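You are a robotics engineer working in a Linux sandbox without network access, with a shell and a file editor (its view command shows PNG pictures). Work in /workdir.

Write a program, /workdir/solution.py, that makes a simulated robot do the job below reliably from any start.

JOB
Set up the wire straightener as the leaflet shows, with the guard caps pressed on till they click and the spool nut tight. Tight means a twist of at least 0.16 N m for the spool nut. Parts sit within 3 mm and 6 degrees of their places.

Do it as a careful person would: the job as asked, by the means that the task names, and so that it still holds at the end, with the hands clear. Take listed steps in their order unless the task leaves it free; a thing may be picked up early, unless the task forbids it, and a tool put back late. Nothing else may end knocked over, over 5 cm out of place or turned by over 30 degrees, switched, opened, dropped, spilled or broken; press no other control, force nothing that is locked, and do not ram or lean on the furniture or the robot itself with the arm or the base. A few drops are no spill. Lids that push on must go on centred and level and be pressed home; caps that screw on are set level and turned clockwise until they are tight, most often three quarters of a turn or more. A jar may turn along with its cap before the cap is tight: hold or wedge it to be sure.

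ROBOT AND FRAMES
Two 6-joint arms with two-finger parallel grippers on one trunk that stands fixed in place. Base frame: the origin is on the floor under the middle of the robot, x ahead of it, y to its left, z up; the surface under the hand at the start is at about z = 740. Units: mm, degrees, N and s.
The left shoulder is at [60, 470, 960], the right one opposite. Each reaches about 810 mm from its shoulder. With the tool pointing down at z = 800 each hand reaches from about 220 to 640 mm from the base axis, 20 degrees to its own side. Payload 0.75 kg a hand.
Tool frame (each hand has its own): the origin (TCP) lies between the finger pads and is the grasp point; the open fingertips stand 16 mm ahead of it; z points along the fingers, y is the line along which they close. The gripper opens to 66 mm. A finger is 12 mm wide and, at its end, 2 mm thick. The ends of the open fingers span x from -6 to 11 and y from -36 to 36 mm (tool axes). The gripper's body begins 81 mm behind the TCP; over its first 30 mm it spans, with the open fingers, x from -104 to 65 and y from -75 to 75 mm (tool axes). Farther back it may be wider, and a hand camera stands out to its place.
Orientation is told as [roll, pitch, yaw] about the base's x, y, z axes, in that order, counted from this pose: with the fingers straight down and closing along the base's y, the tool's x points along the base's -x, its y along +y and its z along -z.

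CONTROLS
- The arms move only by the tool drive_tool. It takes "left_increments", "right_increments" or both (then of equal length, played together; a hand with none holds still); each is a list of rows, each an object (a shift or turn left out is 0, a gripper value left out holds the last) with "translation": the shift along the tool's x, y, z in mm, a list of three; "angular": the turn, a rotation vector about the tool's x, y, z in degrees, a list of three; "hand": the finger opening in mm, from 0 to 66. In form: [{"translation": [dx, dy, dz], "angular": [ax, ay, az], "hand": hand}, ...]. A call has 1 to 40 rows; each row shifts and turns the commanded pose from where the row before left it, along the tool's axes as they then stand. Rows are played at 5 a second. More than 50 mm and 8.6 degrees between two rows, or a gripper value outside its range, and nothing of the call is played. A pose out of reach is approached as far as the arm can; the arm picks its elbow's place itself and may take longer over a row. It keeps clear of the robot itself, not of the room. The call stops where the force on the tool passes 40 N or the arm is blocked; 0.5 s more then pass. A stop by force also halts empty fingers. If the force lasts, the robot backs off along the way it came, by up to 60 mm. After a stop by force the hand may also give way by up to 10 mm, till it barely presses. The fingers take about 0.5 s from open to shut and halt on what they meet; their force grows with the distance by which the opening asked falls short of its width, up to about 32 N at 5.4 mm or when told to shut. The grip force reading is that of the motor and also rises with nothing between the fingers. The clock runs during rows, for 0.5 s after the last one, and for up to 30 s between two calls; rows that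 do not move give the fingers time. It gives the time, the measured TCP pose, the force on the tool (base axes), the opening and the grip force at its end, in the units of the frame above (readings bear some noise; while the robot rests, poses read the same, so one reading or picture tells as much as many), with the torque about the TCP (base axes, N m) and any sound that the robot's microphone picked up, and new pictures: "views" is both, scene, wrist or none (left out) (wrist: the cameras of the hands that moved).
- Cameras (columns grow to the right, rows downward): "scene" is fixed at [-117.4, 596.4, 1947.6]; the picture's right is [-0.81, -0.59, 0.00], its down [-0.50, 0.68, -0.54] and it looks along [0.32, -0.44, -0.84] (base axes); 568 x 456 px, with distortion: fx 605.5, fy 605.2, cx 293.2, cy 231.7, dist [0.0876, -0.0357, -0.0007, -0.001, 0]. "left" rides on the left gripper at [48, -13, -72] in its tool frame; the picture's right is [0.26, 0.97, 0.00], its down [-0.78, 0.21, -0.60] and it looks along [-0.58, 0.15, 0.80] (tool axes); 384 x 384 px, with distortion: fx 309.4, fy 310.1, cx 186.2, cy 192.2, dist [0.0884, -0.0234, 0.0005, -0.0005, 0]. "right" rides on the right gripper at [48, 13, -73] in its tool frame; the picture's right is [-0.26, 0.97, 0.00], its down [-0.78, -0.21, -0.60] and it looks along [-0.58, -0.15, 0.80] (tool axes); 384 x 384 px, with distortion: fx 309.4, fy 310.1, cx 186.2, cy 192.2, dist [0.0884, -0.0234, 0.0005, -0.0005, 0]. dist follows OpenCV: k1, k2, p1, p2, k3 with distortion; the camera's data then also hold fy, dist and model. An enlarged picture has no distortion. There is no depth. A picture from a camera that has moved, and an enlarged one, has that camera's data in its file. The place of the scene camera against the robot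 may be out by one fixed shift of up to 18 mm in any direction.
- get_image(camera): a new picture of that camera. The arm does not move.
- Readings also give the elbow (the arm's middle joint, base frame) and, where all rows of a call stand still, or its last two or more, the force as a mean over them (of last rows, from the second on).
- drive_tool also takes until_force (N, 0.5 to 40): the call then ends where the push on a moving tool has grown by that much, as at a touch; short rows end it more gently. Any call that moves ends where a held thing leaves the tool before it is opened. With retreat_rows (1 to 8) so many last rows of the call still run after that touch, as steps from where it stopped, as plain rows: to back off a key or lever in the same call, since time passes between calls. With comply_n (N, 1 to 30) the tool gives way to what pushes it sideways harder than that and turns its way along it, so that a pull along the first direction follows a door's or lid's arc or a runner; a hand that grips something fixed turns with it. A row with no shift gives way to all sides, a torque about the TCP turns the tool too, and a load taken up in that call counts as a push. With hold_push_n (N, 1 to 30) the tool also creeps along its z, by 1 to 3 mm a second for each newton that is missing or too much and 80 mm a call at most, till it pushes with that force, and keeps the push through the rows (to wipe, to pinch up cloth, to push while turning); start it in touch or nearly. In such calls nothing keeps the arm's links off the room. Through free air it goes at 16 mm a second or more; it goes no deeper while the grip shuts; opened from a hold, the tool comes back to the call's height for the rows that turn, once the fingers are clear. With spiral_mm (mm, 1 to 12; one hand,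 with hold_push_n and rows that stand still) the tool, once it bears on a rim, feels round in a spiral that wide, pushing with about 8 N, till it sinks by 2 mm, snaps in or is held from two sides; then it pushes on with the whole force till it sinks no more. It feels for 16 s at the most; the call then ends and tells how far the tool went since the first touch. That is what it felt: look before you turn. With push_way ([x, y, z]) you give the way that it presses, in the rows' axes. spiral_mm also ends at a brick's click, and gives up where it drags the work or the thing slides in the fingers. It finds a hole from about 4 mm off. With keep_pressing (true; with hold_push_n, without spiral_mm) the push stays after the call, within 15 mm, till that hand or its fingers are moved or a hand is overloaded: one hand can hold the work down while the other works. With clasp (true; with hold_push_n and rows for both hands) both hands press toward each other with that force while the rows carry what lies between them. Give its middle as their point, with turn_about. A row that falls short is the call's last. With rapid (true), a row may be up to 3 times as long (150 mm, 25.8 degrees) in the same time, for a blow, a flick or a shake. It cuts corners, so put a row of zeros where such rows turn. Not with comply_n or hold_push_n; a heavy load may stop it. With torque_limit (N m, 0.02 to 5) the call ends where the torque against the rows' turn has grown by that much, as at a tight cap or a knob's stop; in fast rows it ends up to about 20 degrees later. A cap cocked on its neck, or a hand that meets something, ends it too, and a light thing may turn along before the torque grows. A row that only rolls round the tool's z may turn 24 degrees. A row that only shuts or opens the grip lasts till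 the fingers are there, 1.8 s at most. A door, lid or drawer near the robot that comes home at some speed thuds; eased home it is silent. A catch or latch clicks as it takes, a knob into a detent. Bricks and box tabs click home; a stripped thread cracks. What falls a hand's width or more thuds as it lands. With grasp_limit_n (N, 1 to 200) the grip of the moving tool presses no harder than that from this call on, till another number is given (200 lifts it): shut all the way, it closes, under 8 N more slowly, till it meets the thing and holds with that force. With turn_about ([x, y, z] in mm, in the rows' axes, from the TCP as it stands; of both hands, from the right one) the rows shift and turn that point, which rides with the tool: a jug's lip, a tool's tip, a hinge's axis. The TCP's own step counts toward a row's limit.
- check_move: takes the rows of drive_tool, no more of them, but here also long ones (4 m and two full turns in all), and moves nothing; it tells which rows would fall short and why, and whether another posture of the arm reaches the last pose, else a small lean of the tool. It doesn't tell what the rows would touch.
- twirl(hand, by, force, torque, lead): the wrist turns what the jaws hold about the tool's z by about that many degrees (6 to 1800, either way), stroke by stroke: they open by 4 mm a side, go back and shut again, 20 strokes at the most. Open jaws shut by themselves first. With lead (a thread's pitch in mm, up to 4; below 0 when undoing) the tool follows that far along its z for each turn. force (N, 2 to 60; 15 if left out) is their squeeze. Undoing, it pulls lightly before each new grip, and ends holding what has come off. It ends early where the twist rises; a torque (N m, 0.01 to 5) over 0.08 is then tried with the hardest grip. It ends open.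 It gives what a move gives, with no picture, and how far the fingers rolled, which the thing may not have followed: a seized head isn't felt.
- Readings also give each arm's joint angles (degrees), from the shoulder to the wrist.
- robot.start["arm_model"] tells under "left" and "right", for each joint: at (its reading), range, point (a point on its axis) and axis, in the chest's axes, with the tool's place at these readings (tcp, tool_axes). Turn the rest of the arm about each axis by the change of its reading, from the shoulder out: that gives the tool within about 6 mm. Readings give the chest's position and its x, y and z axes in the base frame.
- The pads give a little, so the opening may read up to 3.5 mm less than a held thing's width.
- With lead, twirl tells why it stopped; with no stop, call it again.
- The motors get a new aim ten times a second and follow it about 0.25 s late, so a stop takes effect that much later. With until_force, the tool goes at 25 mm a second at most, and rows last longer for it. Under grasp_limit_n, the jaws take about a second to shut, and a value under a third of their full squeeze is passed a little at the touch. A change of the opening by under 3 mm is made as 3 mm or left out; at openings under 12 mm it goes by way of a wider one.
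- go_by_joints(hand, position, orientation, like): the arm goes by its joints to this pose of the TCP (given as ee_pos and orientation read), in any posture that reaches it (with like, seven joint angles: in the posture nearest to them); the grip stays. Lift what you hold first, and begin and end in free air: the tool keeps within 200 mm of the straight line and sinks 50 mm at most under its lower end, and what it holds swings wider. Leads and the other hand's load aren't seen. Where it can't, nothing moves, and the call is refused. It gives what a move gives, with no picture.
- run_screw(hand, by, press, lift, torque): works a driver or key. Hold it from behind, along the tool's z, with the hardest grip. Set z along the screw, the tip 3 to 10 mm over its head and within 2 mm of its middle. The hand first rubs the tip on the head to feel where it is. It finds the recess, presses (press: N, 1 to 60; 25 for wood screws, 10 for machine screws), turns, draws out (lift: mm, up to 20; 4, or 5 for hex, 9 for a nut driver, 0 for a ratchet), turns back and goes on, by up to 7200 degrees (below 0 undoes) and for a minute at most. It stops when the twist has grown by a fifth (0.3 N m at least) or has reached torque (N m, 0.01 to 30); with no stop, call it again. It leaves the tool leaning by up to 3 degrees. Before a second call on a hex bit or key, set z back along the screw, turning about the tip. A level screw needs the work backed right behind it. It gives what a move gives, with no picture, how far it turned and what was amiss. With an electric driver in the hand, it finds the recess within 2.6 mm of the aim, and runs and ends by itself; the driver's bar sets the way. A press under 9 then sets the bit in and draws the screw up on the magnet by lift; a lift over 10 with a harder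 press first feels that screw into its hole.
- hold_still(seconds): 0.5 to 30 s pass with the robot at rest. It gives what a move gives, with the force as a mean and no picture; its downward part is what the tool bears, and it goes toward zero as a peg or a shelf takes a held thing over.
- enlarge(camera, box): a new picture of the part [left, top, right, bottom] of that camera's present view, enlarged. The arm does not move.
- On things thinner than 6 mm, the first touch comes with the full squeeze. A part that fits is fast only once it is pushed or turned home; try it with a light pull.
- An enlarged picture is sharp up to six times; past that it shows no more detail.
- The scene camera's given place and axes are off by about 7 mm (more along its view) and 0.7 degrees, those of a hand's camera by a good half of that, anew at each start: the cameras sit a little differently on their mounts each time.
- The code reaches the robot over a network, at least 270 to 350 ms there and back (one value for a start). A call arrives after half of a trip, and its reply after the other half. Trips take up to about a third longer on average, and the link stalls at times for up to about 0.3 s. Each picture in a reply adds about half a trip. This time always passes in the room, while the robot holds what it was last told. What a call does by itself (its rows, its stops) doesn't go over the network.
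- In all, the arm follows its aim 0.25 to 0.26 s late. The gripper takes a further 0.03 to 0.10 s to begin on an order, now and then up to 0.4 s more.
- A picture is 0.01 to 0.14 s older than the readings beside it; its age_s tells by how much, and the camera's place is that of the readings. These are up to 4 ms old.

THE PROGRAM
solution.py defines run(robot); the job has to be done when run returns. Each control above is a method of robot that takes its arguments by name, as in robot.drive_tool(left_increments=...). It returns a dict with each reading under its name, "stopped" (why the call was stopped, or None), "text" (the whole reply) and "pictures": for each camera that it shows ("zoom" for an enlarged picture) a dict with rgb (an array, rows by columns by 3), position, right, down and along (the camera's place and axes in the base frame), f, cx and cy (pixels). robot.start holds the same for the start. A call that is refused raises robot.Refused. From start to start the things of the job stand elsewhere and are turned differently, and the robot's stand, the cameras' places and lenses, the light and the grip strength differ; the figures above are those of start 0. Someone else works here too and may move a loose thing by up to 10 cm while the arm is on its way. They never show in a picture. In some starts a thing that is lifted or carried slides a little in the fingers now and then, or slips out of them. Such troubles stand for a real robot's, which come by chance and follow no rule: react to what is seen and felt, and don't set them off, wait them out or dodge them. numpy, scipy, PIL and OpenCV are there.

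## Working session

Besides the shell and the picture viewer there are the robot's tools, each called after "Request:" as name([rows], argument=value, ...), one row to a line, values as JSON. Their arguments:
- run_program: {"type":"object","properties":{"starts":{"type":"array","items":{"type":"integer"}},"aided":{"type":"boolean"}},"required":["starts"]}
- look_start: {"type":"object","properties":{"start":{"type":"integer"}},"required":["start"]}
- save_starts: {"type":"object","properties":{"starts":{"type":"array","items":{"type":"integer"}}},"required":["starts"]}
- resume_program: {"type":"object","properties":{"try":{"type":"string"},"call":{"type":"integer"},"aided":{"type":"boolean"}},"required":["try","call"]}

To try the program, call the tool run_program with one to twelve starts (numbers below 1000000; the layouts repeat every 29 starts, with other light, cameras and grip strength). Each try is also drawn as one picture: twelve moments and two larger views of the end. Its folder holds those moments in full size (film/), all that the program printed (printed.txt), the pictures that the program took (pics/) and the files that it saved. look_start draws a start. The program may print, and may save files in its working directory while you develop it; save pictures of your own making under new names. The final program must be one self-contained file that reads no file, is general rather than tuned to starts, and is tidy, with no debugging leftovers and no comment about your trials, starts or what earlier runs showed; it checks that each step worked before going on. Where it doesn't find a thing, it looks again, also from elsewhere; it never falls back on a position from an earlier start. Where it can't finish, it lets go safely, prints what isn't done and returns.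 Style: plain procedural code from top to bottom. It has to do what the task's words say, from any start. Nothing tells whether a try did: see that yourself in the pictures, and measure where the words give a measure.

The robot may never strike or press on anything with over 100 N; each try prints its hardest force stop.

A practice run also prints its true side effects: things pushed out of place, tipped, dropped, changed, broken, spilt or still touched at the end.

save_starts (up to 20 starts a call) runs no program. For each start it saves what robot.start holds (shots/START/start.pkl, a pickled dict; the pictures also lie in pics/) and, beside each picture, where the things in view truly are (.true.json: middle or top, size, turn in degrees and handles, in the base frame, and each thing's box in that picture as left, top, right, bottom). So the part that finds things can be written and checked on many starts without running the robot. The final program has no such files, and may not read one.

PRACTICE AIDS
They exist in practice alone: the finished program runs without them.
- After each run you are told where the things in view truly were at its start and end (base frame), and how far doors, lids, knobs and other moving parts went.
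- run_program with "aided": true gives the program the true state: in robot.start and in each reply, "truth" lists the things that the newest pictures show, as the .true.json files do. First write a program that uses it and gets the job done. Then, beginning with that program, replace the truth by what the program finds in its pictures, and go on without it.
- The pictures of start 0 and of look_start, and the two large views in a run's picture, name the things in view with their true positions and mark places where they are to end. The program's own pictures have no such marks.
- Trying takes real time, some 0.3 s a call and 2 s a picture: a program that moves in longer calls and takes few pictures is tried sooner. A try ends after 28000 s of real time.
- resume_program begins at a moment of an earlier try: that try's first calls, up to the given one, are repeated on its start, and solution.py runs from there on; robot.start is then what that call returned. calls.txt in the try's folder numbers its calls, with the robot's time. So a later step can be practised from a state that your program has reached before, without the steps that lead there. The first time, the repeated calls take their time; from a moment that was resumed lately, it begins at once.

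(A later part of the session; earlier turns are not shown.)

```bash
cd /workdir && wc -l src/*.py && cat src/g_plan.py src/i_base.py
```

```text
   93 src/a_geom.py
  222 src/b_vision.py
  121 src/c_models.py
  202 src/d_arm.py
  178 src/e_calib.py
  268 src/f_survey.py
  120 src/g_plan.py
  390 src/h_act.py
  117 src/i_base.py
   50 src/x_main.py
   50 src/y_dev.py
 1811 total


# ---------------------------------------------------------------- planning how to carry a part
# A grip is the tool's pose in a part's frame: one of the part's symmetries, then a hold.
# Costs add up the risks of a carry: a straight elbow, little room, a steep tilt, a shallow hold.

PAD = 2.75
FINGER_GAP = 3.5
# how far above its seat a part meets its peg or slot, and the heights to which it may be lowered before it is let go, pressed or turned
ENTRY = {"guide": (11, [0]), "brass roller": (17.9, [0, 4, 8]), "nylon roller": (17.9, [0, 4, 8]), "guard": (16, [0, 4]),
         "cap": (10, [3]), "ring": (59, [0, 10, 20, 32]), "spool": (49, [0, 10, 20]), "nut": (15, [10])}


def symmetries(kind):
    turns = spin(2, np.arange(0, 360, 12 if kind in LATHES else 180) * DEG)
    return np.concatenate([turns, spin(0, np.pi) @ turns]) if kind in EITHER_WAY_UP else turns


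def holds(kind):
    """The holds on a part, with its width and a cost for each. Where the hand leans, the depth is that of the higher finger."""
    _, _, _, width, height = SIZES[kind]
    if kind == "guard":
        places = [(shift(x, 0, -(width / 2 + FINGER_GAP) * np.tan(abs(lean) * DEG)), lean, width, abs(x) / 25 + abs(lean) / 4)
                  for x in (-36, -18, 0, 18, 36) for lean in (-9, -6, -3, 0, 3, 6, 9)]
    elif kind == "guide":
        places = [(shift(0, 0, height) @ spin(2, np.pi / 2), 0, 8, 0), (shift(0, 0, height), 0, width, 0.3)]
    else:
        places = [(shift(0, 0, height), 0, width, 0)]
    tilts = np.arange(-180, 180, 6) if kind != "guard" else np.arange(-36, 37, 6)
    depths = ((-1.5, 4), (1.5, 2.5), (4, 0.7), (7.5, 0))[kind != "guide":]
    options = [(place @ spin(0, lean * DEG) @ hand_pose(0, tilt * DEG) @ shift(-PAD, 0, depth - 16.3), across, cost + shallow)
               for place, lean, across, cost in places for tilt in tilts for depth, shallow in depths]
    return [np.array(column) for column in zip(*options)]


def grip_costs(arm, part, pose, rise, options, tilt=40):
    """What each hold costs on a part at this pose, with room to rise from there, and the best symmetry for it."""
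    frames, widths, own = options
    poses = pose @ symmetries(part["kind"])[:, None] @ frames
    costs = np.full(poses.shape[:2], np.inf)
    usable = poses[..., 2, 2] < -0.55
    usable[usable] = reachable(arm, poses[usable]) & reachable(arm, shift(0, 0, rise) @ poses[usable])
    blocks = [one for one in obstacles(part) if level_gap(pose[:3, 3], [one]) < (260 if one[6] > 800 else 150)]
    for width in np.unique(widths):
        use = usable & (widths == width)
        if use.any():
            q = tool_angles(arm, poses[use]) / DEG
            spare = headroom(poses[use], min(66, width + 2 * FINGER_GAP), blocks)
            costs[use] = (np.where(spare > 0, 4 / (1 + np.abs(spare)), np.inf) + np.maximum(0, (64 - q[:, 2]) / 14) ** 2
                          + ((np.pi - slant(poses[use])) / (tilt * DEG)) ** 2 + (q[:, 3] / 60) ** 2 + (q[:, 5] / 150) ** 2
                          + np.minimum(1, np.abs(q - arm["q"] / DEG).max(1) / 20))
    return costs.min(0) + own / 2, costs.argmin(0)


def grounded(part):
    """A loose part's pose, moved up or down onto what it lies on, unless something holds it higher."""
    above = floor_gap(part["kind"], part["pose"])
    return shift(0, 0, -above * (above < 8 and (part["kind"] != "guide" or above > -7))) @ part["pose"]


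def free_spots(part):
    """A few places on the bare table with room for a part: some between the arms, some near the part."""
    spots = SCENE["spots"]
    spots = spots[level_gap(spots, obstacles(part)).min(1) > SIZES[part["kind"]][0] + 22]
    far = np.linalg.norm(spots[:, None] - [arm["shoulder"] for arm in ARMS.values()], axis=2)
    chosen = []
    for rank in (far.max(1), np.abs(far.min(1) - 500) + np.linalg.norm(spots - part["pose"][:3, 3], axis=1) / 3):
        for _ in range(min(4, len(spots))):
            chosen.append(spots[np.argmin(rank + sum(999 * (np.linalg.norm(spots - spot, axis=1) < 55) for spot in chosen))])
    return chosen


def stopovers(part):
    """Poses in which a part can be set down on the table, to be taken again in another way or by the other hand."""
    kind, lean = part["kind"], slant(part["pose"])
    yaws = np.arange(0, 180 if kind in EITHER_WAY_UP + ("guard",) else 360, 60) * DEG
    rots = [np.eye(4)] * (kind in LATHES)
    if kind in ("guard", "guide") or 0.6 < lean < (2.1 if kind in EITHER_WAY_UP else 4):
        rots += list(spin(2, yaws) @ spin(1, {"guard": 0, "guide": np.pi / 2}.get(kind, min(lean, np.pi / 2))))
    return [resting(kind, rot, spot) for spot in free_spots(part) for rot in rots]


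def plan(part, seat, doubt):
    """The first carry on the cheapest way to a seat, or None. Doubt shuffles the costs, to try other holds."""
    kind, base = part["kind"], SCENE["base"]
    options = holds(kind)
    entry, lifts = ENTRY[kind]
    stations = [{"pose": grounded(part), "seat": None, "lift": 0}] + [{"pose": base @ seat, "seat": seat, "lift": lift} for lift in lifts]
    goals = np.arange(1, len(stations))
    for more in (False, True):
        if more:
            slots = [shift(x, y, 0) for x, y in SLOTS if kind == "guide" and not taken(shift(x, y, 0), part)]
            stations += [{"pose": base @ slot, "seat": slot, "lift": 0} for slot in slots]
            stations += [{"pose": pose, "seat": None, "lift": 0} for pose in stopovers(part)]
        for station in stations:
            if "costs" not in station:
                rise, tilt = (30, 40) if station["seat"] is None else (entry + 15 - station["lift"], 19 if kind == "cap" else 32)
                both = [grip_costs(arm, part, shift(0, 0, station["lift"]) @ station["pose"], rise, options, tilt) for arm in ARMS.values()]
                station["costs"], station["turns"] = (np.concatenate(column) for column in zip(*both))
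                station["costs"] += max(0, station["lift"] - lifts[0]) / (entry / 2) + doubt
        costs = np.array([station["costs"] for station in stations])
        steps = 3 + np.array([(row + costs).min(1) for row in costs])
        left = np.where(np.isin(np.arange(len(stations)), goals), 0, np.inf)
        for _ in range(3):
            left = np.minimum(left, (steps + left).min(1))
        stop = 1 + np.argmin((steps[0] + left)[1:])
        if steps[0, stop] + left[stop] < costs[0].min() + costs[goals].min() + 9:
            break
    total = steps[0, stop] + left[stop]
    if np.isinf(total):
        return None
    choice = np.argmin(costs[0] + costs[stop])
    hand, hold = divmod(choice, len(options[0]))
    grip, put = (symmetries(kind)[stations[k]["turns"][choice]] @ options[0][hold] for k in (0, stop))
    return dict(stations[stop], arm=list(ARMS.values())[hand], grip=grip, put=put, width=options[1][hold], cost=total)


def taken(seat, part):
    """Whether another part is on this seat."""
    return any(other is not part and other["seat"] is not None and np.allclose(other["seat"], seat) for other in SCENE["parts"])


# ---------------------------------------------------------------- drawing the base within reach
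# The arms are stiff enough to slide the base only toward their own shoulder or away from it, and only with some leverage.

HANDLES = np.array([(*SPINDLE, 24), (*POSTS[1], 24), (*BACK_PINS[2], 23)])
FRICTION_RADIUS = 125.0


def reach_cost(bases):
    """How hard the seats are to reach with the base at each of these poses. Guides and guard can only be held in a few planes."""
    def nearest(pts, arms):
        return np.min([np.linalg.norm(carry(bases, pts) - arm["shoulder"], axis=2).min(1) for arm in arms], 0)

    guide = hand_pose(np.array([[0], [90], [180], [270]]) * DEG, np.array([0, 24, 48]) * DEG)[..., :3, 2].reshape(-1, 3)
    guard = (spin(0, np.array([[-10], [10]]) * DEG) @ hand_pose(0, np.array([-30, 0, 30]) * DEG))[..., :3, 2].reshape(-1, 3)
    beyond = [(nearest([(x, y, HAND)], ARMS.values()) - 600) / 50 for x, y in SLOTS + POSTS + [SPINDLE]]
    beyond += [(nearest((x, y, 18) - HAND * guide, ARMS.values()) - 535) / 19 for x, y in SLOTS]
    beyond += [(nearest((32, 0, 45) - HAND * guard, [ARMS["right"]]) - 560) / 19]
    return (np.maximum(beyond, 0) ** 2).sum(0)


def base_room(bases):
    """The least distance between the base's outline at each of these poses and the things round it."""
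    outline = carry(bases, np.vstack(box_edges(0, 0, 0, 160, 45, ANY, 18))[:, :3])
    things = floors()[:2] + SCENE["fixtures"] + [part_block(part) for part in SCENE["parts"] if part["seat"] is None]
    room = outline[..., 0].min(1) - min(board[0, 3] for board in SCENE["boards"]) + 255
    return np.min([room] + [level_gap(outline, [one]).min((1, 2)) for one in things if level_gap(SCENE["base"][:3, 3], [one]) < 300], 0)


def slides(bases, room):
    """Where bases get to when a hand draws or pushes a peg: the arm, the peg, the poses, and which of them have room."""
    for arm in ARMS.values():
        for handle in HANDLES:
            for step, count in ((20, 4), (-20, 2)):
                poses, fine = bases, True
                for _ in range(count):
                    peg = carry(poses, [handle])[:, 0]
                    way = (arm["shoulder"] - peg) * (1, 1, 0)
                    lever = np.cross(peg - poses[:, :3, 3], unit(way))[:, 2] / FRICTION_RADIUS
                    move = step / (1 + lever ** 2)
                    poses = frame(pos=unit(way) * move[:, None]) @ poses @ spin(2, move * lever / FRICTION_RADIUS)
                    fine = fine & (np.linalg.norm(way, axis=1) - min(step, 0) < 715) & (np.abs(lever) > 0.45) & (base_room(poses) > room)
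                    yield arm, handle, poses, fine


def best_slide(first):
    """The first of a few slides that make the seats much easier to reach and keep the base near its first pose; or None."""
    def cost(bases):
        moved = inv(first) @ bases
        strayed = np.array([np.linalg.norm(moved[:, :2, 3], axis=1) / 45, np.abs(heading(moved[:, :, 0])) / (27 * DEG)])
        return reach_cost(bases) + (strayed ** 2 / 2 + 2 * np.maximum(strayed - 1, 0)).sum(0)

    bases, room = SCENE["base"][None], min(12, base_room(first[None])[0] - 1)
    best, least, routes = None, cost(bases)[0], [(None, 1.0)]
    trace("cost", least, end=" ")
    for _ in range(8 * (least > 3)):
        ends = {}
        for arm, handle, poses, fine in slides(bases, room):
            for k, total in zip(np.flatnonzero(fine), cost(poses[fine])):
                slide, effort = routes[k][0] or (arm, handle, poses[k]), routes[k][1] + 1.5
                cell = (*np.round(poses[k, :2, 3] / 20), round(heading(poses[k, :, 0]) / (7 * DEG)))
                if cell not in ends or total < ends[cell][0]:
                    ends[cell] = total, poses[k], (slide, effort)
                if total + effort < least:
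                    best, least, bp = slide, total + effort, poses[k]
        if not ends or least < effort + 2:
            break
        _, bases, routes = zip(*ends.values())
        bases = np.array(bases)
    trace("better place", best is not None and (round(least, 1), np.round(gap(first, best[2]) / np.r_[1, 1, 1, DEG, DEG, DEG]), np.round(gap(first, bp) / np.r_[1, 1, 1, DEG, DEG, DEG])))
    return best


def drag_base(arm, handle, target):
    """Takes the base by a post or by the spindle and slides it along the table. Tells whether it got hold."""
    place = carry(SCENE["base"], handle)
    step = carry(target, handle) - place
    peg = {"kind": "peg", "pose": flat_pose(*place, heading(step))}
    # A finger behind the peg holds it better than friction does.
    yaws, tilts = (np.ravel(grid) * DEG for grid in np.meshgrid(np.arange(0, 180, 15), np.arange(-48, 49, 4)))
    options = hand_pose(yaws, tilts) @ shift(-PAD, 0, -8.8), np.full(len(yaws), 18), 5 * np.cos(yaws) ** 2
    costs, turns = grip_costs(arm, peg, peg["pose"], 40, options)
    grips = peg["pose"] @ symmetries("peg")[turns] @ options[0]
    costs[~reachable(arm, shift(*step) @ grips)] = np.inf
    grip = grips[np.argmin(costs)]
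    trace("drag", arm["hand"], handle, step, '%.1f' % costs.min(), 'tilt', round(180 - slant(grip) / DEG), 'yaw', round(yaws[np.argmin(costs)] / DEG), 'q2', round(tool_angles(arm, grip)[2] / DEG))
    if np.isinf(costs.min()) or not travel(take_turn(arm), raised(grip, 45), 26):
        return False
    settle(arm, raised(grip, 45), (1.5, 3), 2)
    straight(arm, grip, pace=6, free=False)
    set_fingers(arm, 0, 2)
    held, goal, lead = arm["width"] > 6, shift(*step) @ grip, np.zeros(3)
    inward = unit((arm["shoulder"] - goal[:3, 3]) * (1, 1, 0))
    for _ in range(2 * held):
        reply = straight(arm, shift(*lead) @ goal, pace=5, free=False)
        trace("dragged", np.round(off(arm, goal), 1), arm["force"], arm["width"])
        lead = -inward * np.clip(off(arm, goal) @ inward, -15, 15)
        if reply["stopped"] or np.linalg.norm(lead) < 4:
            break
    straight(arm, tool_pose(arm), free=False)
    let_go(arm, 26, 45)
    found = find_base(arm)
    if found:
        move_base(levelled(found["pose"]))
    return held and found is not None


def draw_base_near():
    """Slides the base a little where some of its seats are at the edge of the arms' reach."""
    first = SCENE["base"]
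    misses = 0
    for _ in range(14):
        slide = best_slide(first) if misses < 3 else None
        if slide is None:
            break
        misses += not drag_base(*slide)
```

```bash
cd /workdir && cat src/h_act.py src/x_main.py
```

```text
# ---------------------------------------------------------------- taking, carrying and placing

PITCH = 1.25
TIGHT = 0.18


def raised(pose, height):
    return shift(0, 0, height) @ pose


def off(arm, goal):
    """Where the fingers are, counted from a goal."""
    return tool_pose(arm)[:3, 3] - goal[:3, 3]


def close_up(arm, part):
    return snap(arm, middle(part), SIZES[part["kind"]][0] * 1.2 + 14)


def examine(arm, part):
    """Reads a loose part's pose from close by. Tells whether it is still about where it was."""
    kind, pic = part["kind"], close_up(arm, part)
    found = read_part(kind, pic, [part["pose"]] + (guesses(kind, {"place": middle(part)}) if kind in LATHES else []))
    trace("examine", pic["id"], kind, "%.2f" % found["worth"], np.round(middle(found) - middle(part), 1), round(slant(found["pose"]) / DEG), "gap %.1f" % floor_gap(kind, found["pose"]))
    if found["worth"] > LIKELY - 0.12:
        part.update(found)
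    return found["worth"] > LIKELY - 0.12


def draw_guard_near(guard):
    """Slides a guard that lies at the edge of reach toward the robot, with both fingertips behind its far edge."""
    arm, on_rails = ARMS["right"], floor_gap("guard", guard["pose"]) > 6
    pull = min(40, carry(inv(SCENE["boards"][1]), middle(guard))[0] - 52) if on_rails else 40
    if pull < 10 or np.linalg.norm((middle(guard) - arm["shoulder"])[:2]) < 590:
        return
    travel(take_turn(arm), within_reach(arm, aim(arm, middle(guard), 0, 45 * DEG, 180)), 66)
    if not examine(arm, guard):
        return
    across = unit(guard["pose"][:3, 1] * np.sign(guard["pose"][0, 1]) * (1, 1, 0))
    hook = shift(*middle(guard) + 47 * across - (3 + 3 * on_rails) * UP) @ hand_pose(heading(across), 36 * DEG) @ shift(-7.7, 0, -16.3)
    if reachable(arm, hook) and travel(arm, raised(hook, 25), 36):
        straight(arm, hook, pace=6, free=False)
        settle(arm, hook, (3, 2.5), 2)
        trace("hook", np.round(off(arm, hook), 1), arm["force"], "q2", round(arm["q"][2] / DEG))
        hook = shift(*-(pull + 9) * across) @ hook
        straight(arm, hook, pace=4, free=False)
        trace("pulled", pull, np.round(off(arm, hook), 1), arm["force"])
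        guard["pose"] = shift(*-(pull - off(arm, hook) @ across) * across) @ guard["pose"]
        straight(arm, raised(tool_pose(arm), 30), pace=8, free=False)


def approach(part, seat, failures):
    """Brings a hand over a part and plans its carry from what is seen there. Gives the plan, or None."""
    doubt = SCENE["dice"].random(2 * len(holds(part["kind"])[0])) * min(failures, 3)
    for look in range(3):
        move = plan(part, seat, doubt)
        if move is None:
            trace("NO PLAN")
            return None
        arm, over = take_turn(move["arm"]), raised(part["pose"] @ move["grip"], 36 if part["kind"] == "spool" else 28)
        step = gap(tool_pose(arm), over)
        if look and np.linalg.norm(step[:3]) < 16 and np.linalg.norm(step[3:]) < 20 * DEG:
            break
        travel(arm, over, 66)
        if not examine(arm, part):
            return None
    trace("plan", arm["hand"], "%.1f" % move["cost"], "tilt %.0f > %.0f" % tuple(180 - slant(p) / DEG for p in (over, move["pose"] @ move["put"])), "lift", move["lift"], "seat" if move["seat"] is not None else np.round(move["pose"][:3, 3]))
    return move


def take(arm, part, move):
    """Closes the fingers on a part and lifts it, noting its pose in the tool's frame. Tells whether it is held."""
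    grip, opening = part["pose"] @ move["grip"], move["width"] + 2 * FINGER_GAP
    tips = carry(grip, finger_corners(opening, 1, 16.3))[:, 2].min()
    clear = raised(grip, np.clip(carry(part["pose"], part_points(part["kind"]))[:, 2].max() + 4 - tips, 4, 24))
    straight(arm, clear, opening=opening)
    settle(arm, clear, (1.5, 3), 3)
    straight(arm, grip, pace=6, free=False)
    settle(arm, grip, (1.5, 1.3), 2)
    trace("take", np.round(off(arm, grip), 1), end=" ")
    move["held"] = inv(tool_pose(arm)) @ part["pose"]
    move["held"][1, 3] = inv(move["grip"])[1, 3]
    set_fingers(arm, 0, 2)
    SCENE["load"] = arm, part, move
    trace("width %.1f" % (arm["width"] - move["width"]))
    if not holding(arm, move):
        let_go(arm, opening)
        return False
    straight(arm, raised(grip, 30), pace=8, free=False)
    return holding(arm, move)


def holding(arm, move):
    return -3.8 < arm["width"] - move["width"] < 1.5


def let_go(arm, opening, rise=28):
    set_fingers(arm, opening, 2)
    SCENE["load"] = None
    straight(arm, raised(tool_pose(arm), rise), pace=8, free=False)


def see_held(arm, part, move):
    """Looks where the held part is in the fingers, as it may have slid. Tells whether it was seen there."""
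    tool, model = tool_pose(arm), part_model(part["kind"])
    part["pose"] = tool @ move["held"]
    pic = close_up(arm, part)
    found = fit([(pic, model)], part["pose"], [1, 1, 1, 0.03, 0.03, 0.03], pic["f"] / 80)
    for twist in (0, -10, 10, -25, 25) if found["score"] < 0.68 else ():
        start = seek(pic, model, tool @ shift(PAD, 0, 10) @ spin(1, twist * DEG) @ shift(-PAD, 0, -10) @ move["held"], pic["f"] / 12)
        other = fit([(pic, model)], start, [3, 3, 3, 0.1, 0.1, 0.1], 12)
        found = other if other["score"] > found["score"] + 0.03 else found
    trace("held", pic["id"], "%.2f" % found["score"], np.round((inv(tool) @ found["pose"] - move["held"])[:3, 3], 1), np.round(move["held"][:3, :3] @ gap(part["pose"], found["pose"])[3:] / DEG, 1))
    if found["score"] > 0.5:
        part["pose"], move["held"] = found["pose"], inv(tool) @ found["pose"]
    return found["score"] > 0.5


def move_base(pose):
    """Notes a new pose of the base, and of all that is on it."""
    SCENE["base"] = pose
    for part in SCENE["parts"]:
        if part["seat"] is not None:
            part["pose"] = pose @ part["seat"]


def check_base(arm, carried=None):
    """Fits the base anew from where the hand is. Tells whether nothing in the picture speaks against its noted pose."""
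    pic, base = snap(arm), SCENE["base"]
    if carried:
        cover(pic, carry(carried["pose"], part_points(carried["kind"])), 3)
    found = fit([(pic, base_edges)], base, [2, 2, 1, 0.005, 0.005, 0.015], 8, levelled(base))
    if found["score"] < 0.62:
        other = see_base(pic)
        found = other if other["score"] > 0.66 and other["count"] > 80 else found
    trace("base", pic["id"], "%.2f %.0f" % (found["score"], found["count"]), np.round(gap(SCENE["base"], found["pose"]) / np.r_[1, 1, 1, DEG, DEG, DEG], 1))
    if found["score"] > 0.58 and found["count"] > 45 and abs(found["pose"][2, 3] - PLATE) < 4.5:
        move_base(found["pose"])
    return found["score"] > 0.5 or found["count"] == 0


def locate_base(arm, carried):
    """Makes sure where the base is, looking from higher up if need be. Tells whether it was found."""
    if check_base(arm, carried) or carried["kind"] == "guard":
        return True
    back, found = tool_pose(arm), find_base(arm)
    if found:
        move_base(levelled(found["pose"]))
    travel(arm, raised(back, 40))
    return found is not None


def feel_in(arm, goal, entry, lift, patience):
    """Lowers a held part over its peg or into its slot, circling where it sticks. Tells whether it got down.
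    It gives up after as many rounds as its patience, unless the part has begun to go in."""
    ready = raised(goal, entry + 3)
    straight(arm, ready, pace=6)
    settle(arm, ready, (0.9, 1.5), 3)
    trace("ready", np.round(off(arm, ready), 1))
    lead = np.zeros(3)
    for rounds, radius in enumerate((0, 0, 0.8, 1.5, 2.2, 1.2, 3), 1):
        angles = np.linspace(0, 2 * np.pi, 12 if radius else 3)
        lead[2] = min(off(arm, goal)[2], entry) - 0.5
        poses = frame(pos=lead + radius * np.c_[np.cos(angles), np.sin(angles), 0 * angles]) @ goal
        reply = follow(arm, tool_angles(arm, poses), free=False, push=np.minimum(np.arange(len(poses)) * 1.5, 3))
        trace("feel", radius, np.round(off(arm, raised(goal, entry)), 1), arm["force"])
        if lift + 1.5 < off(arm, goal)[2] < entry - 3:
            reply = straight(arm, raised(goal, lift), pace=5, free=False)
            trace("down", np.round(off(arm, raised(goal, lift)), 1), arm["force"])
        height = off(arm, goal)[2]
        if height < lift + 2 or reply["stopped"] or rounds >= patience and height > entry - 1.2:
            break
        lead[:2] = np.clip(lead[:2] - 0.7 * (off(arm, goal)[:2] - (radius, 0)) / (1 + radius / 2), -3.5, 3.5)
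    return off(arm, goal)[2] < lift + 2 and np.linalg.norm(off(arm, goal)[:2]) < 4


def work_down(arm, goal, entry, lift):
    """Feels for the way in at the goal, then at spots round it. Tells whether the held part got down."""
    for k, spot in enumerate(((0, 0), (0, 1.8), (0, -1.8), (1.6, 0), (-1.6, 0), (1.4, 2.6), (-1.4, 2.6), (-1.4, -2.6), (1.4, -2.6))):
        if feel_in(arm, shift(*SCENE["base"][:3, :2] @ spot) @ goal, entry, lift, 3 if k else 4):
            return True
        if off(arm, goal)[2] < entry - 4 or arm["width"] < 3:
            break
        straight(arm, raised(tool_pose(arm), entry + 3 - off(arm, goal)[2]), pace=6, free=False)
    return False


def press_home(arm):
    """Pushes a held cap down on its post, harder and harder, until it is heard to snap on. Tells whether it was."""
    SCENE["sounds"], last, start = [], False, tool_pose(arm)
    for push in (8, 12, 16, 20, 25):
        goal = raised(start, off(arm, start)[2] - 2.5)
        reply = follow(arm, tool_angles(arm, np.array([goal] * 3)), free=False, push=push - np.array([4, 1, 1]))
        miss = off(arm, start)
        trace("press", push, np.round(miss, 1), arm["force"], reply.get("heard"))
        if last or reply["stopped"] or np.linalg.norm(miss[:2]) > 4.5 or miss[2] < -10:
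            break
        last = snapped()
    follow(arm, [arm["q"]], free=False, push=4)
    return snapped()


def snapped():
    """Whether the last sound was that of a cap going on, not coming off."""
    return SCENE["sounds"][-1:] in (["snap"], ["click"])


def put_on(arm, part, move):
    """Carries a held part to its seat and lets it go there. Tells whether it went on."""
    kind, seat = part["kind"], move["seat"]
    entry, turned = ENTRY[kind][0], seat @ move["put"] @ inv(move["grip"])
    tries = 0
    for _ in range(5):
        goal = SCENE["base"] @ turned @ inv(move["held"])
        if tries == 2 or not workable(arm, part, raised(goal, move["lift"])):
            return False
        if not travel(arm, raised(goal, entry + 15)) or not holding(arm, move) or not see_held(arm, part, move) or not locate_base(arm, part):
            return False
        goal = SCENE["base"] @ turned @ inv(move["held"])
        if np.linalg.norm(off(arm, raised(goal, entry + 15))) > 10 or not workable(arm, part, raised(goal, move["lift"])):
            continue
        if work_down(arm, goal, entry, move["lift"]) and (kind != "cap" or press_home(arm)):
            let_go(arm, move["width"] + 2 * FINGER_GAP)
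            part.update(seat=seat, pose=SCENE["base"] @ seat)
            return True
        straight(arm, raised(tool_pose(arm), entry + 15 - off(arm, goal)[2]), pace=6, free=False)
        tries += 1
    return False


def workable(arm, part, pose):
    """Whether the hand can go to a pose that differs a little from the planned one."""
    q = tool_angles(arm, pose)
    fine = (q > JOINT_LOW - 5 * DEG).all() and (q < JOINT_HIGH + 2 * DEG).all() and headroom(pose[None], arm["width"], obstacles(part))[0] > -2.5
    if not fine: trace("UNWORKABLE", np.round(q / DEG), headroom(pose[None], arm["width"], obstacles(part)))
    return fine


def set_down(arm, part, move, poses):
    """Carries a held part to the first of these poses on the table that the hand gets to, and lets it go there."""
    for pose in poses:
        goal = pose @ inv(move["held"])
        if travel(arm, raised(goal, 20)) or not holding(arm, move):
            break
        SCENE["spots"] = SCENE["spots"][np.linalg.norm(SCENE["spots"] - pose[:3, 3], axis=1) > 50]
    if holding(arm, move):
        see_held(arm, part, move)
        above = floor_gap(part["kind"], goal @ move["held"])
        goal = raised(goal, -above * (above < 8))
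        straight(arm, raised(goal, 5), pace=6)
        straight(arm, raised(goal, -1.5), pace=3, free=False)
        trace("set down", np.round(off(arm, goal), 1))
    part["pose"] = tool_pose(arm) @ move["held"]
    let_go(arm, move["width"] + 2 * FINGER_GAP)


def put_aside(arm, part, move):
    """Sets a held part down on the handiest free spot, the way up that it would have on its seat."""
    kind = part["kind"]
    options = [inv(move["held"])[None], np.array([move["width"]]), np.zeros(1)]
    poses = [resting(kind, flat_pose(0, 0, 0, heading(move["pose"][:, 0]) + yaw * DEG), spot) for spot in free_spots(part) for yaw in (0, -45, 45)]
    costs, turns = np.hstack([grip_costs(arm, part, pose, 30, options) for pose in poses])
    best = np.argmin(costs)
    trace("put aside", costs[best])
    set_down(arm, part, move, [poses[best] @ symmetries(kind)[int(turns[best])]] * int(np.isfinite(costs[best])) + [move["from"]])


def height_on_seat(arm, part, heights):
    """Looks how far above its seat a part is, starting from these heights; None where it is not on its peg."""
    set_fingers(arm, 66)
    seated = SCENE["base"] @ part["seat"]
    pic, model = snap(arm, carry(seated, UP * (np.mean(heights) + 16 * (part["kind"] == "guide"))), SIZES[part["kind"]][0] * 1.2 + 14), part_model(part["kind"])
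    fits = [fit([(pic, model)], raised(seated, height), [0.7, 0.7, 3, 0.03, 0.03, 0.02], pic["f"] / 50) for height in heights]
    found = max(fits, key=lambda one: one["score"])
    step = gap(seated, found["pose"])
    trace("placed", pic["id"], "%.2f" % found["score"], np.round(step / np.r_[1, 1, 1, DEG, DEG, DEG], 1))
    part["pose"] = found["pose"] if found["score"] > 0.5 else part["pose"]
    return step[2] if found["score"] > 0.5 and np.linalg.norm(step[:2]) < 4 else None


def in_place(arm, part):
    """Checks that a part that was let go has come to sit on its seat. The nut need only be on its thread."""
    if part["kind"] == "cap":
        return snapped()
    set_fingers(arm, 66)
    check_base(arm)
    height = height_on_seat(arm, part, (5, 10) if part["kind"] == "nut" else (0, 5, 10))
    return height is not None and height < (13 if part["kind"] == "nut" else 2.8)


def install(kind, seat):
    """Brings a part of this kind onto a seat, by way of the table if need be. Gives the part, or None."""
    last = SCENE["boards"][kind in ("guard", "brass roller", "nylon roller")][:3, 3]
    part, failures = None, 0
    for _ in range(12):
        if not any(part is known for known in SCENE["parts"]):
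            part = search(kind, last)
        if part is None or failures > 6:
            return None
        if kind == "guard":
            draw_guard_near(part)
        last, move = middle(part), approach(part, seat, failures)
        if move is None:
            forget([part])
            failures += 1
            continue
        arm, move["from"] = move["arm"], grounded(part)
        if not take(arm, part, move):
            failures += 1
        elif move["seat"] is None:
            set_down(arm, part, move, [move["pose"] @ move["put"] @ inv(move["grip"]), move["from"]])
        elif not put_on(arm, part, move):
            failures += 1
            if arm["width"] > 3:
                put_aside(arm, part, move)
            else:
                last, SCENE["load"] = np.r_[tool_pose(arm)[:2, 3], BOARD], None
                forget([part])
        elif not in_place(arm, part):
            failures += 1
            part["seat"] = None
        elif np.allclose(move["seat"], seat):
            return part
    return None


# ---------------------------------------------------------------- the nut

def stroke_poses(arm, nut):
    """The tool's poses, in the base's frame from the nut's middle, for the longest clockwise stroke with little tilt."""
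    best, most = None, 0
    for tilt in range(0, 49, 4):
        poses = shift(0, 0, 3) @ hand_pose(outward(arm, middle(nut)) + np.arange(120, -121, -6) * DEG, tilt * DEG) @ shift(-PAD, 0, 4.5 - 16.3)
        seated = shift(*carry(SCENE["base"], nut["seat"][:3, 3])) @ poses
        good = reachable(arm, seated) & reachable(arm, raised(seated, 25)) & (headroom(seated, 39, obstacles(nut)) > 0.5)
        ends = np.flatnonzero(np.diff(np.r_[0, good, 0])).reshape(-1, 2)
        for first, last in ends:
            if (last - first - 6) / (1 + (tilt / 25) ** 2) > most:
                best, most = poses[first:last], (last - first - 6) / (1 + (tilt / 25) ** 2)
    return most, best


def tighten(nut):
    """Turns the nut down in strokes until it sits on the spool and has twice held out against more than enough twist."""
    choices = [stroke_poses(arm, nut) for arm in ARMS.values()]
    arm, (worth, poses) = max(zip(ARMS.values(), choices), key=lambda choice: choice[1][0])
    if worth == 0:
        return False
    take_turn(arm)
    sweep = 6 * (len(poses) - 1)
    trace("strokes", arm["hand"], sweep, "tilt", round(180 - slant(poses[0]) / DEG))
    height, stops, misses = 10, 0, 0
    for _ in range(14):
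        travel(arm, shift(*middle(nut)) @ raised(poses[len(poses) // 2], 24), 66)
        check_base(arm)
        seen = height_on_seat(arm, nut, (height - 1.5, height + 1.5))
        height = height if seen is None else seen
        if stops > 1 and height < 4.5 or misses > 2:
            break
        centre = middle(nut) + (seen is None) * height * UP
        travel(arm, shift(*centre) @ raised(poses[0], 18), 39)
        for stroke in range(int(np.ceil(np.clip(height / PITCH / 2, 1.3, 2) * 360 / sweep))):
            path = shift(*centre) @ poses
            if stroke:
                follow(arm, tool_angles(arm, path[::-1]), free=False)
            else:
                straight(arm, path[0], pace=6, free=False)
            settle(arm, path[0], (1.5, 1.5), 2)
            end = turn_nut(arm, path)
            set_fingers(arm, 39, 2)
            stops, misses = (stops + 1) * (end == "tight"), (misses + 1) * (end == "lost")
            if end != "free":
                break
            sunk = 0.85 * PITCH * sweep / 360 * (height > 1)
            height, centre = height - sunk, centre - sunk * UP
        straight(arm, raised(tool_pose(arm), 22), pace=8, free=False)
    return stops > 1 and height < 4.5


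def turn_nut(arm, path):
    """One stroke. Tells how it ended: the nut ran "free", was "tight", or the hold on it was "lost"."""
    set_fingers(arm, 0, 2)
    if not -4 < arm["width"] - SIZES["nut"][3] < 1.5:
        trace("NUT MISSED", arm["width"])
        return "lost"
    reply = follow(arm, tool_angles(arm, path[1:]), free=False, push=1, torque_limit=TIGHT)
    trace("stroke", arm["width"], np.round(off(arm, path[-1]), 1), reply.get("heard"))
    return "free" if not reply["stopped"] else "tight" if "torque" in reply["stopped"] else "lost"


# ---------------------------------------------------------------- the job

STEPS = ([("guide", shift(x, y, 0)) for x, y in SLOTS]
         + [("brass roller", shift(x, y, 21.8)) for x, y in BACK_PINS] + [("nylon roller", shift(x, y, 21.8)) for x, y in FRONT_PINS]
         + [("guard", shift(32, 0, 35.2))] + [("cap", shift(x, y, 46.2)) for x, y in POSTS]
         + [(kind, shift(*SPINDLE, z)) for kind, z in (("ring", 5), ("spool", 27), ("nut", 52))])


def assemble(robot, steps):
    """Does the leaflet's steps in order and strikes each off the list once it is done. Tells whether the nut ended tight."""
    wake(robot)
    if not learn_arms() or not survey():
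        print("The base or the boards with the parts were not found.")
        return False
    draw_base_near()
    # The farther slot comes first: the nearer one may be needed to pass its guide from hand to hand.
    steps[:2] = sorted(steps[:2], key=lambda step: -np.linalg.norm((SCENE["base"] @ step[1])[:3, 3] - ARMS["left"]["shoulder"]))
    while steps:
        trace("=====", steps[0][0], steps[0][1][:3, 3])
        part = install(*steps[0])
        if part is None:
            trace("FAILED")
            return False
        del steps[0]
    return tighten(part)


def withdraw():
    """Sets down what a hand still holds and takes both hands out of the way."""
    if SCENE["load"]:
        put_aside(*SCENE["load"])
    for arm in ARMS.values():
        park(arm)


def run(robot):
    steps, tight = list(STEPS), False
    try:
        tight = assemble(robot, steps)
    except robot.Refused as refusal:
        print("Stopped by a refused command:", refusal)
    try:
        withdraw()
    except robot.Refused as refusal:
        print("The hands could not be withdrawn:", refusal)
    undone = [kind + " not fitted" for kind, _ in steps] + ["spool nut not tight"] * (not tight)
    trace("END", undone)
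    print("Not done: " + ", ".join(undone) + "." if undone else "The wire straightener is set up.")
```

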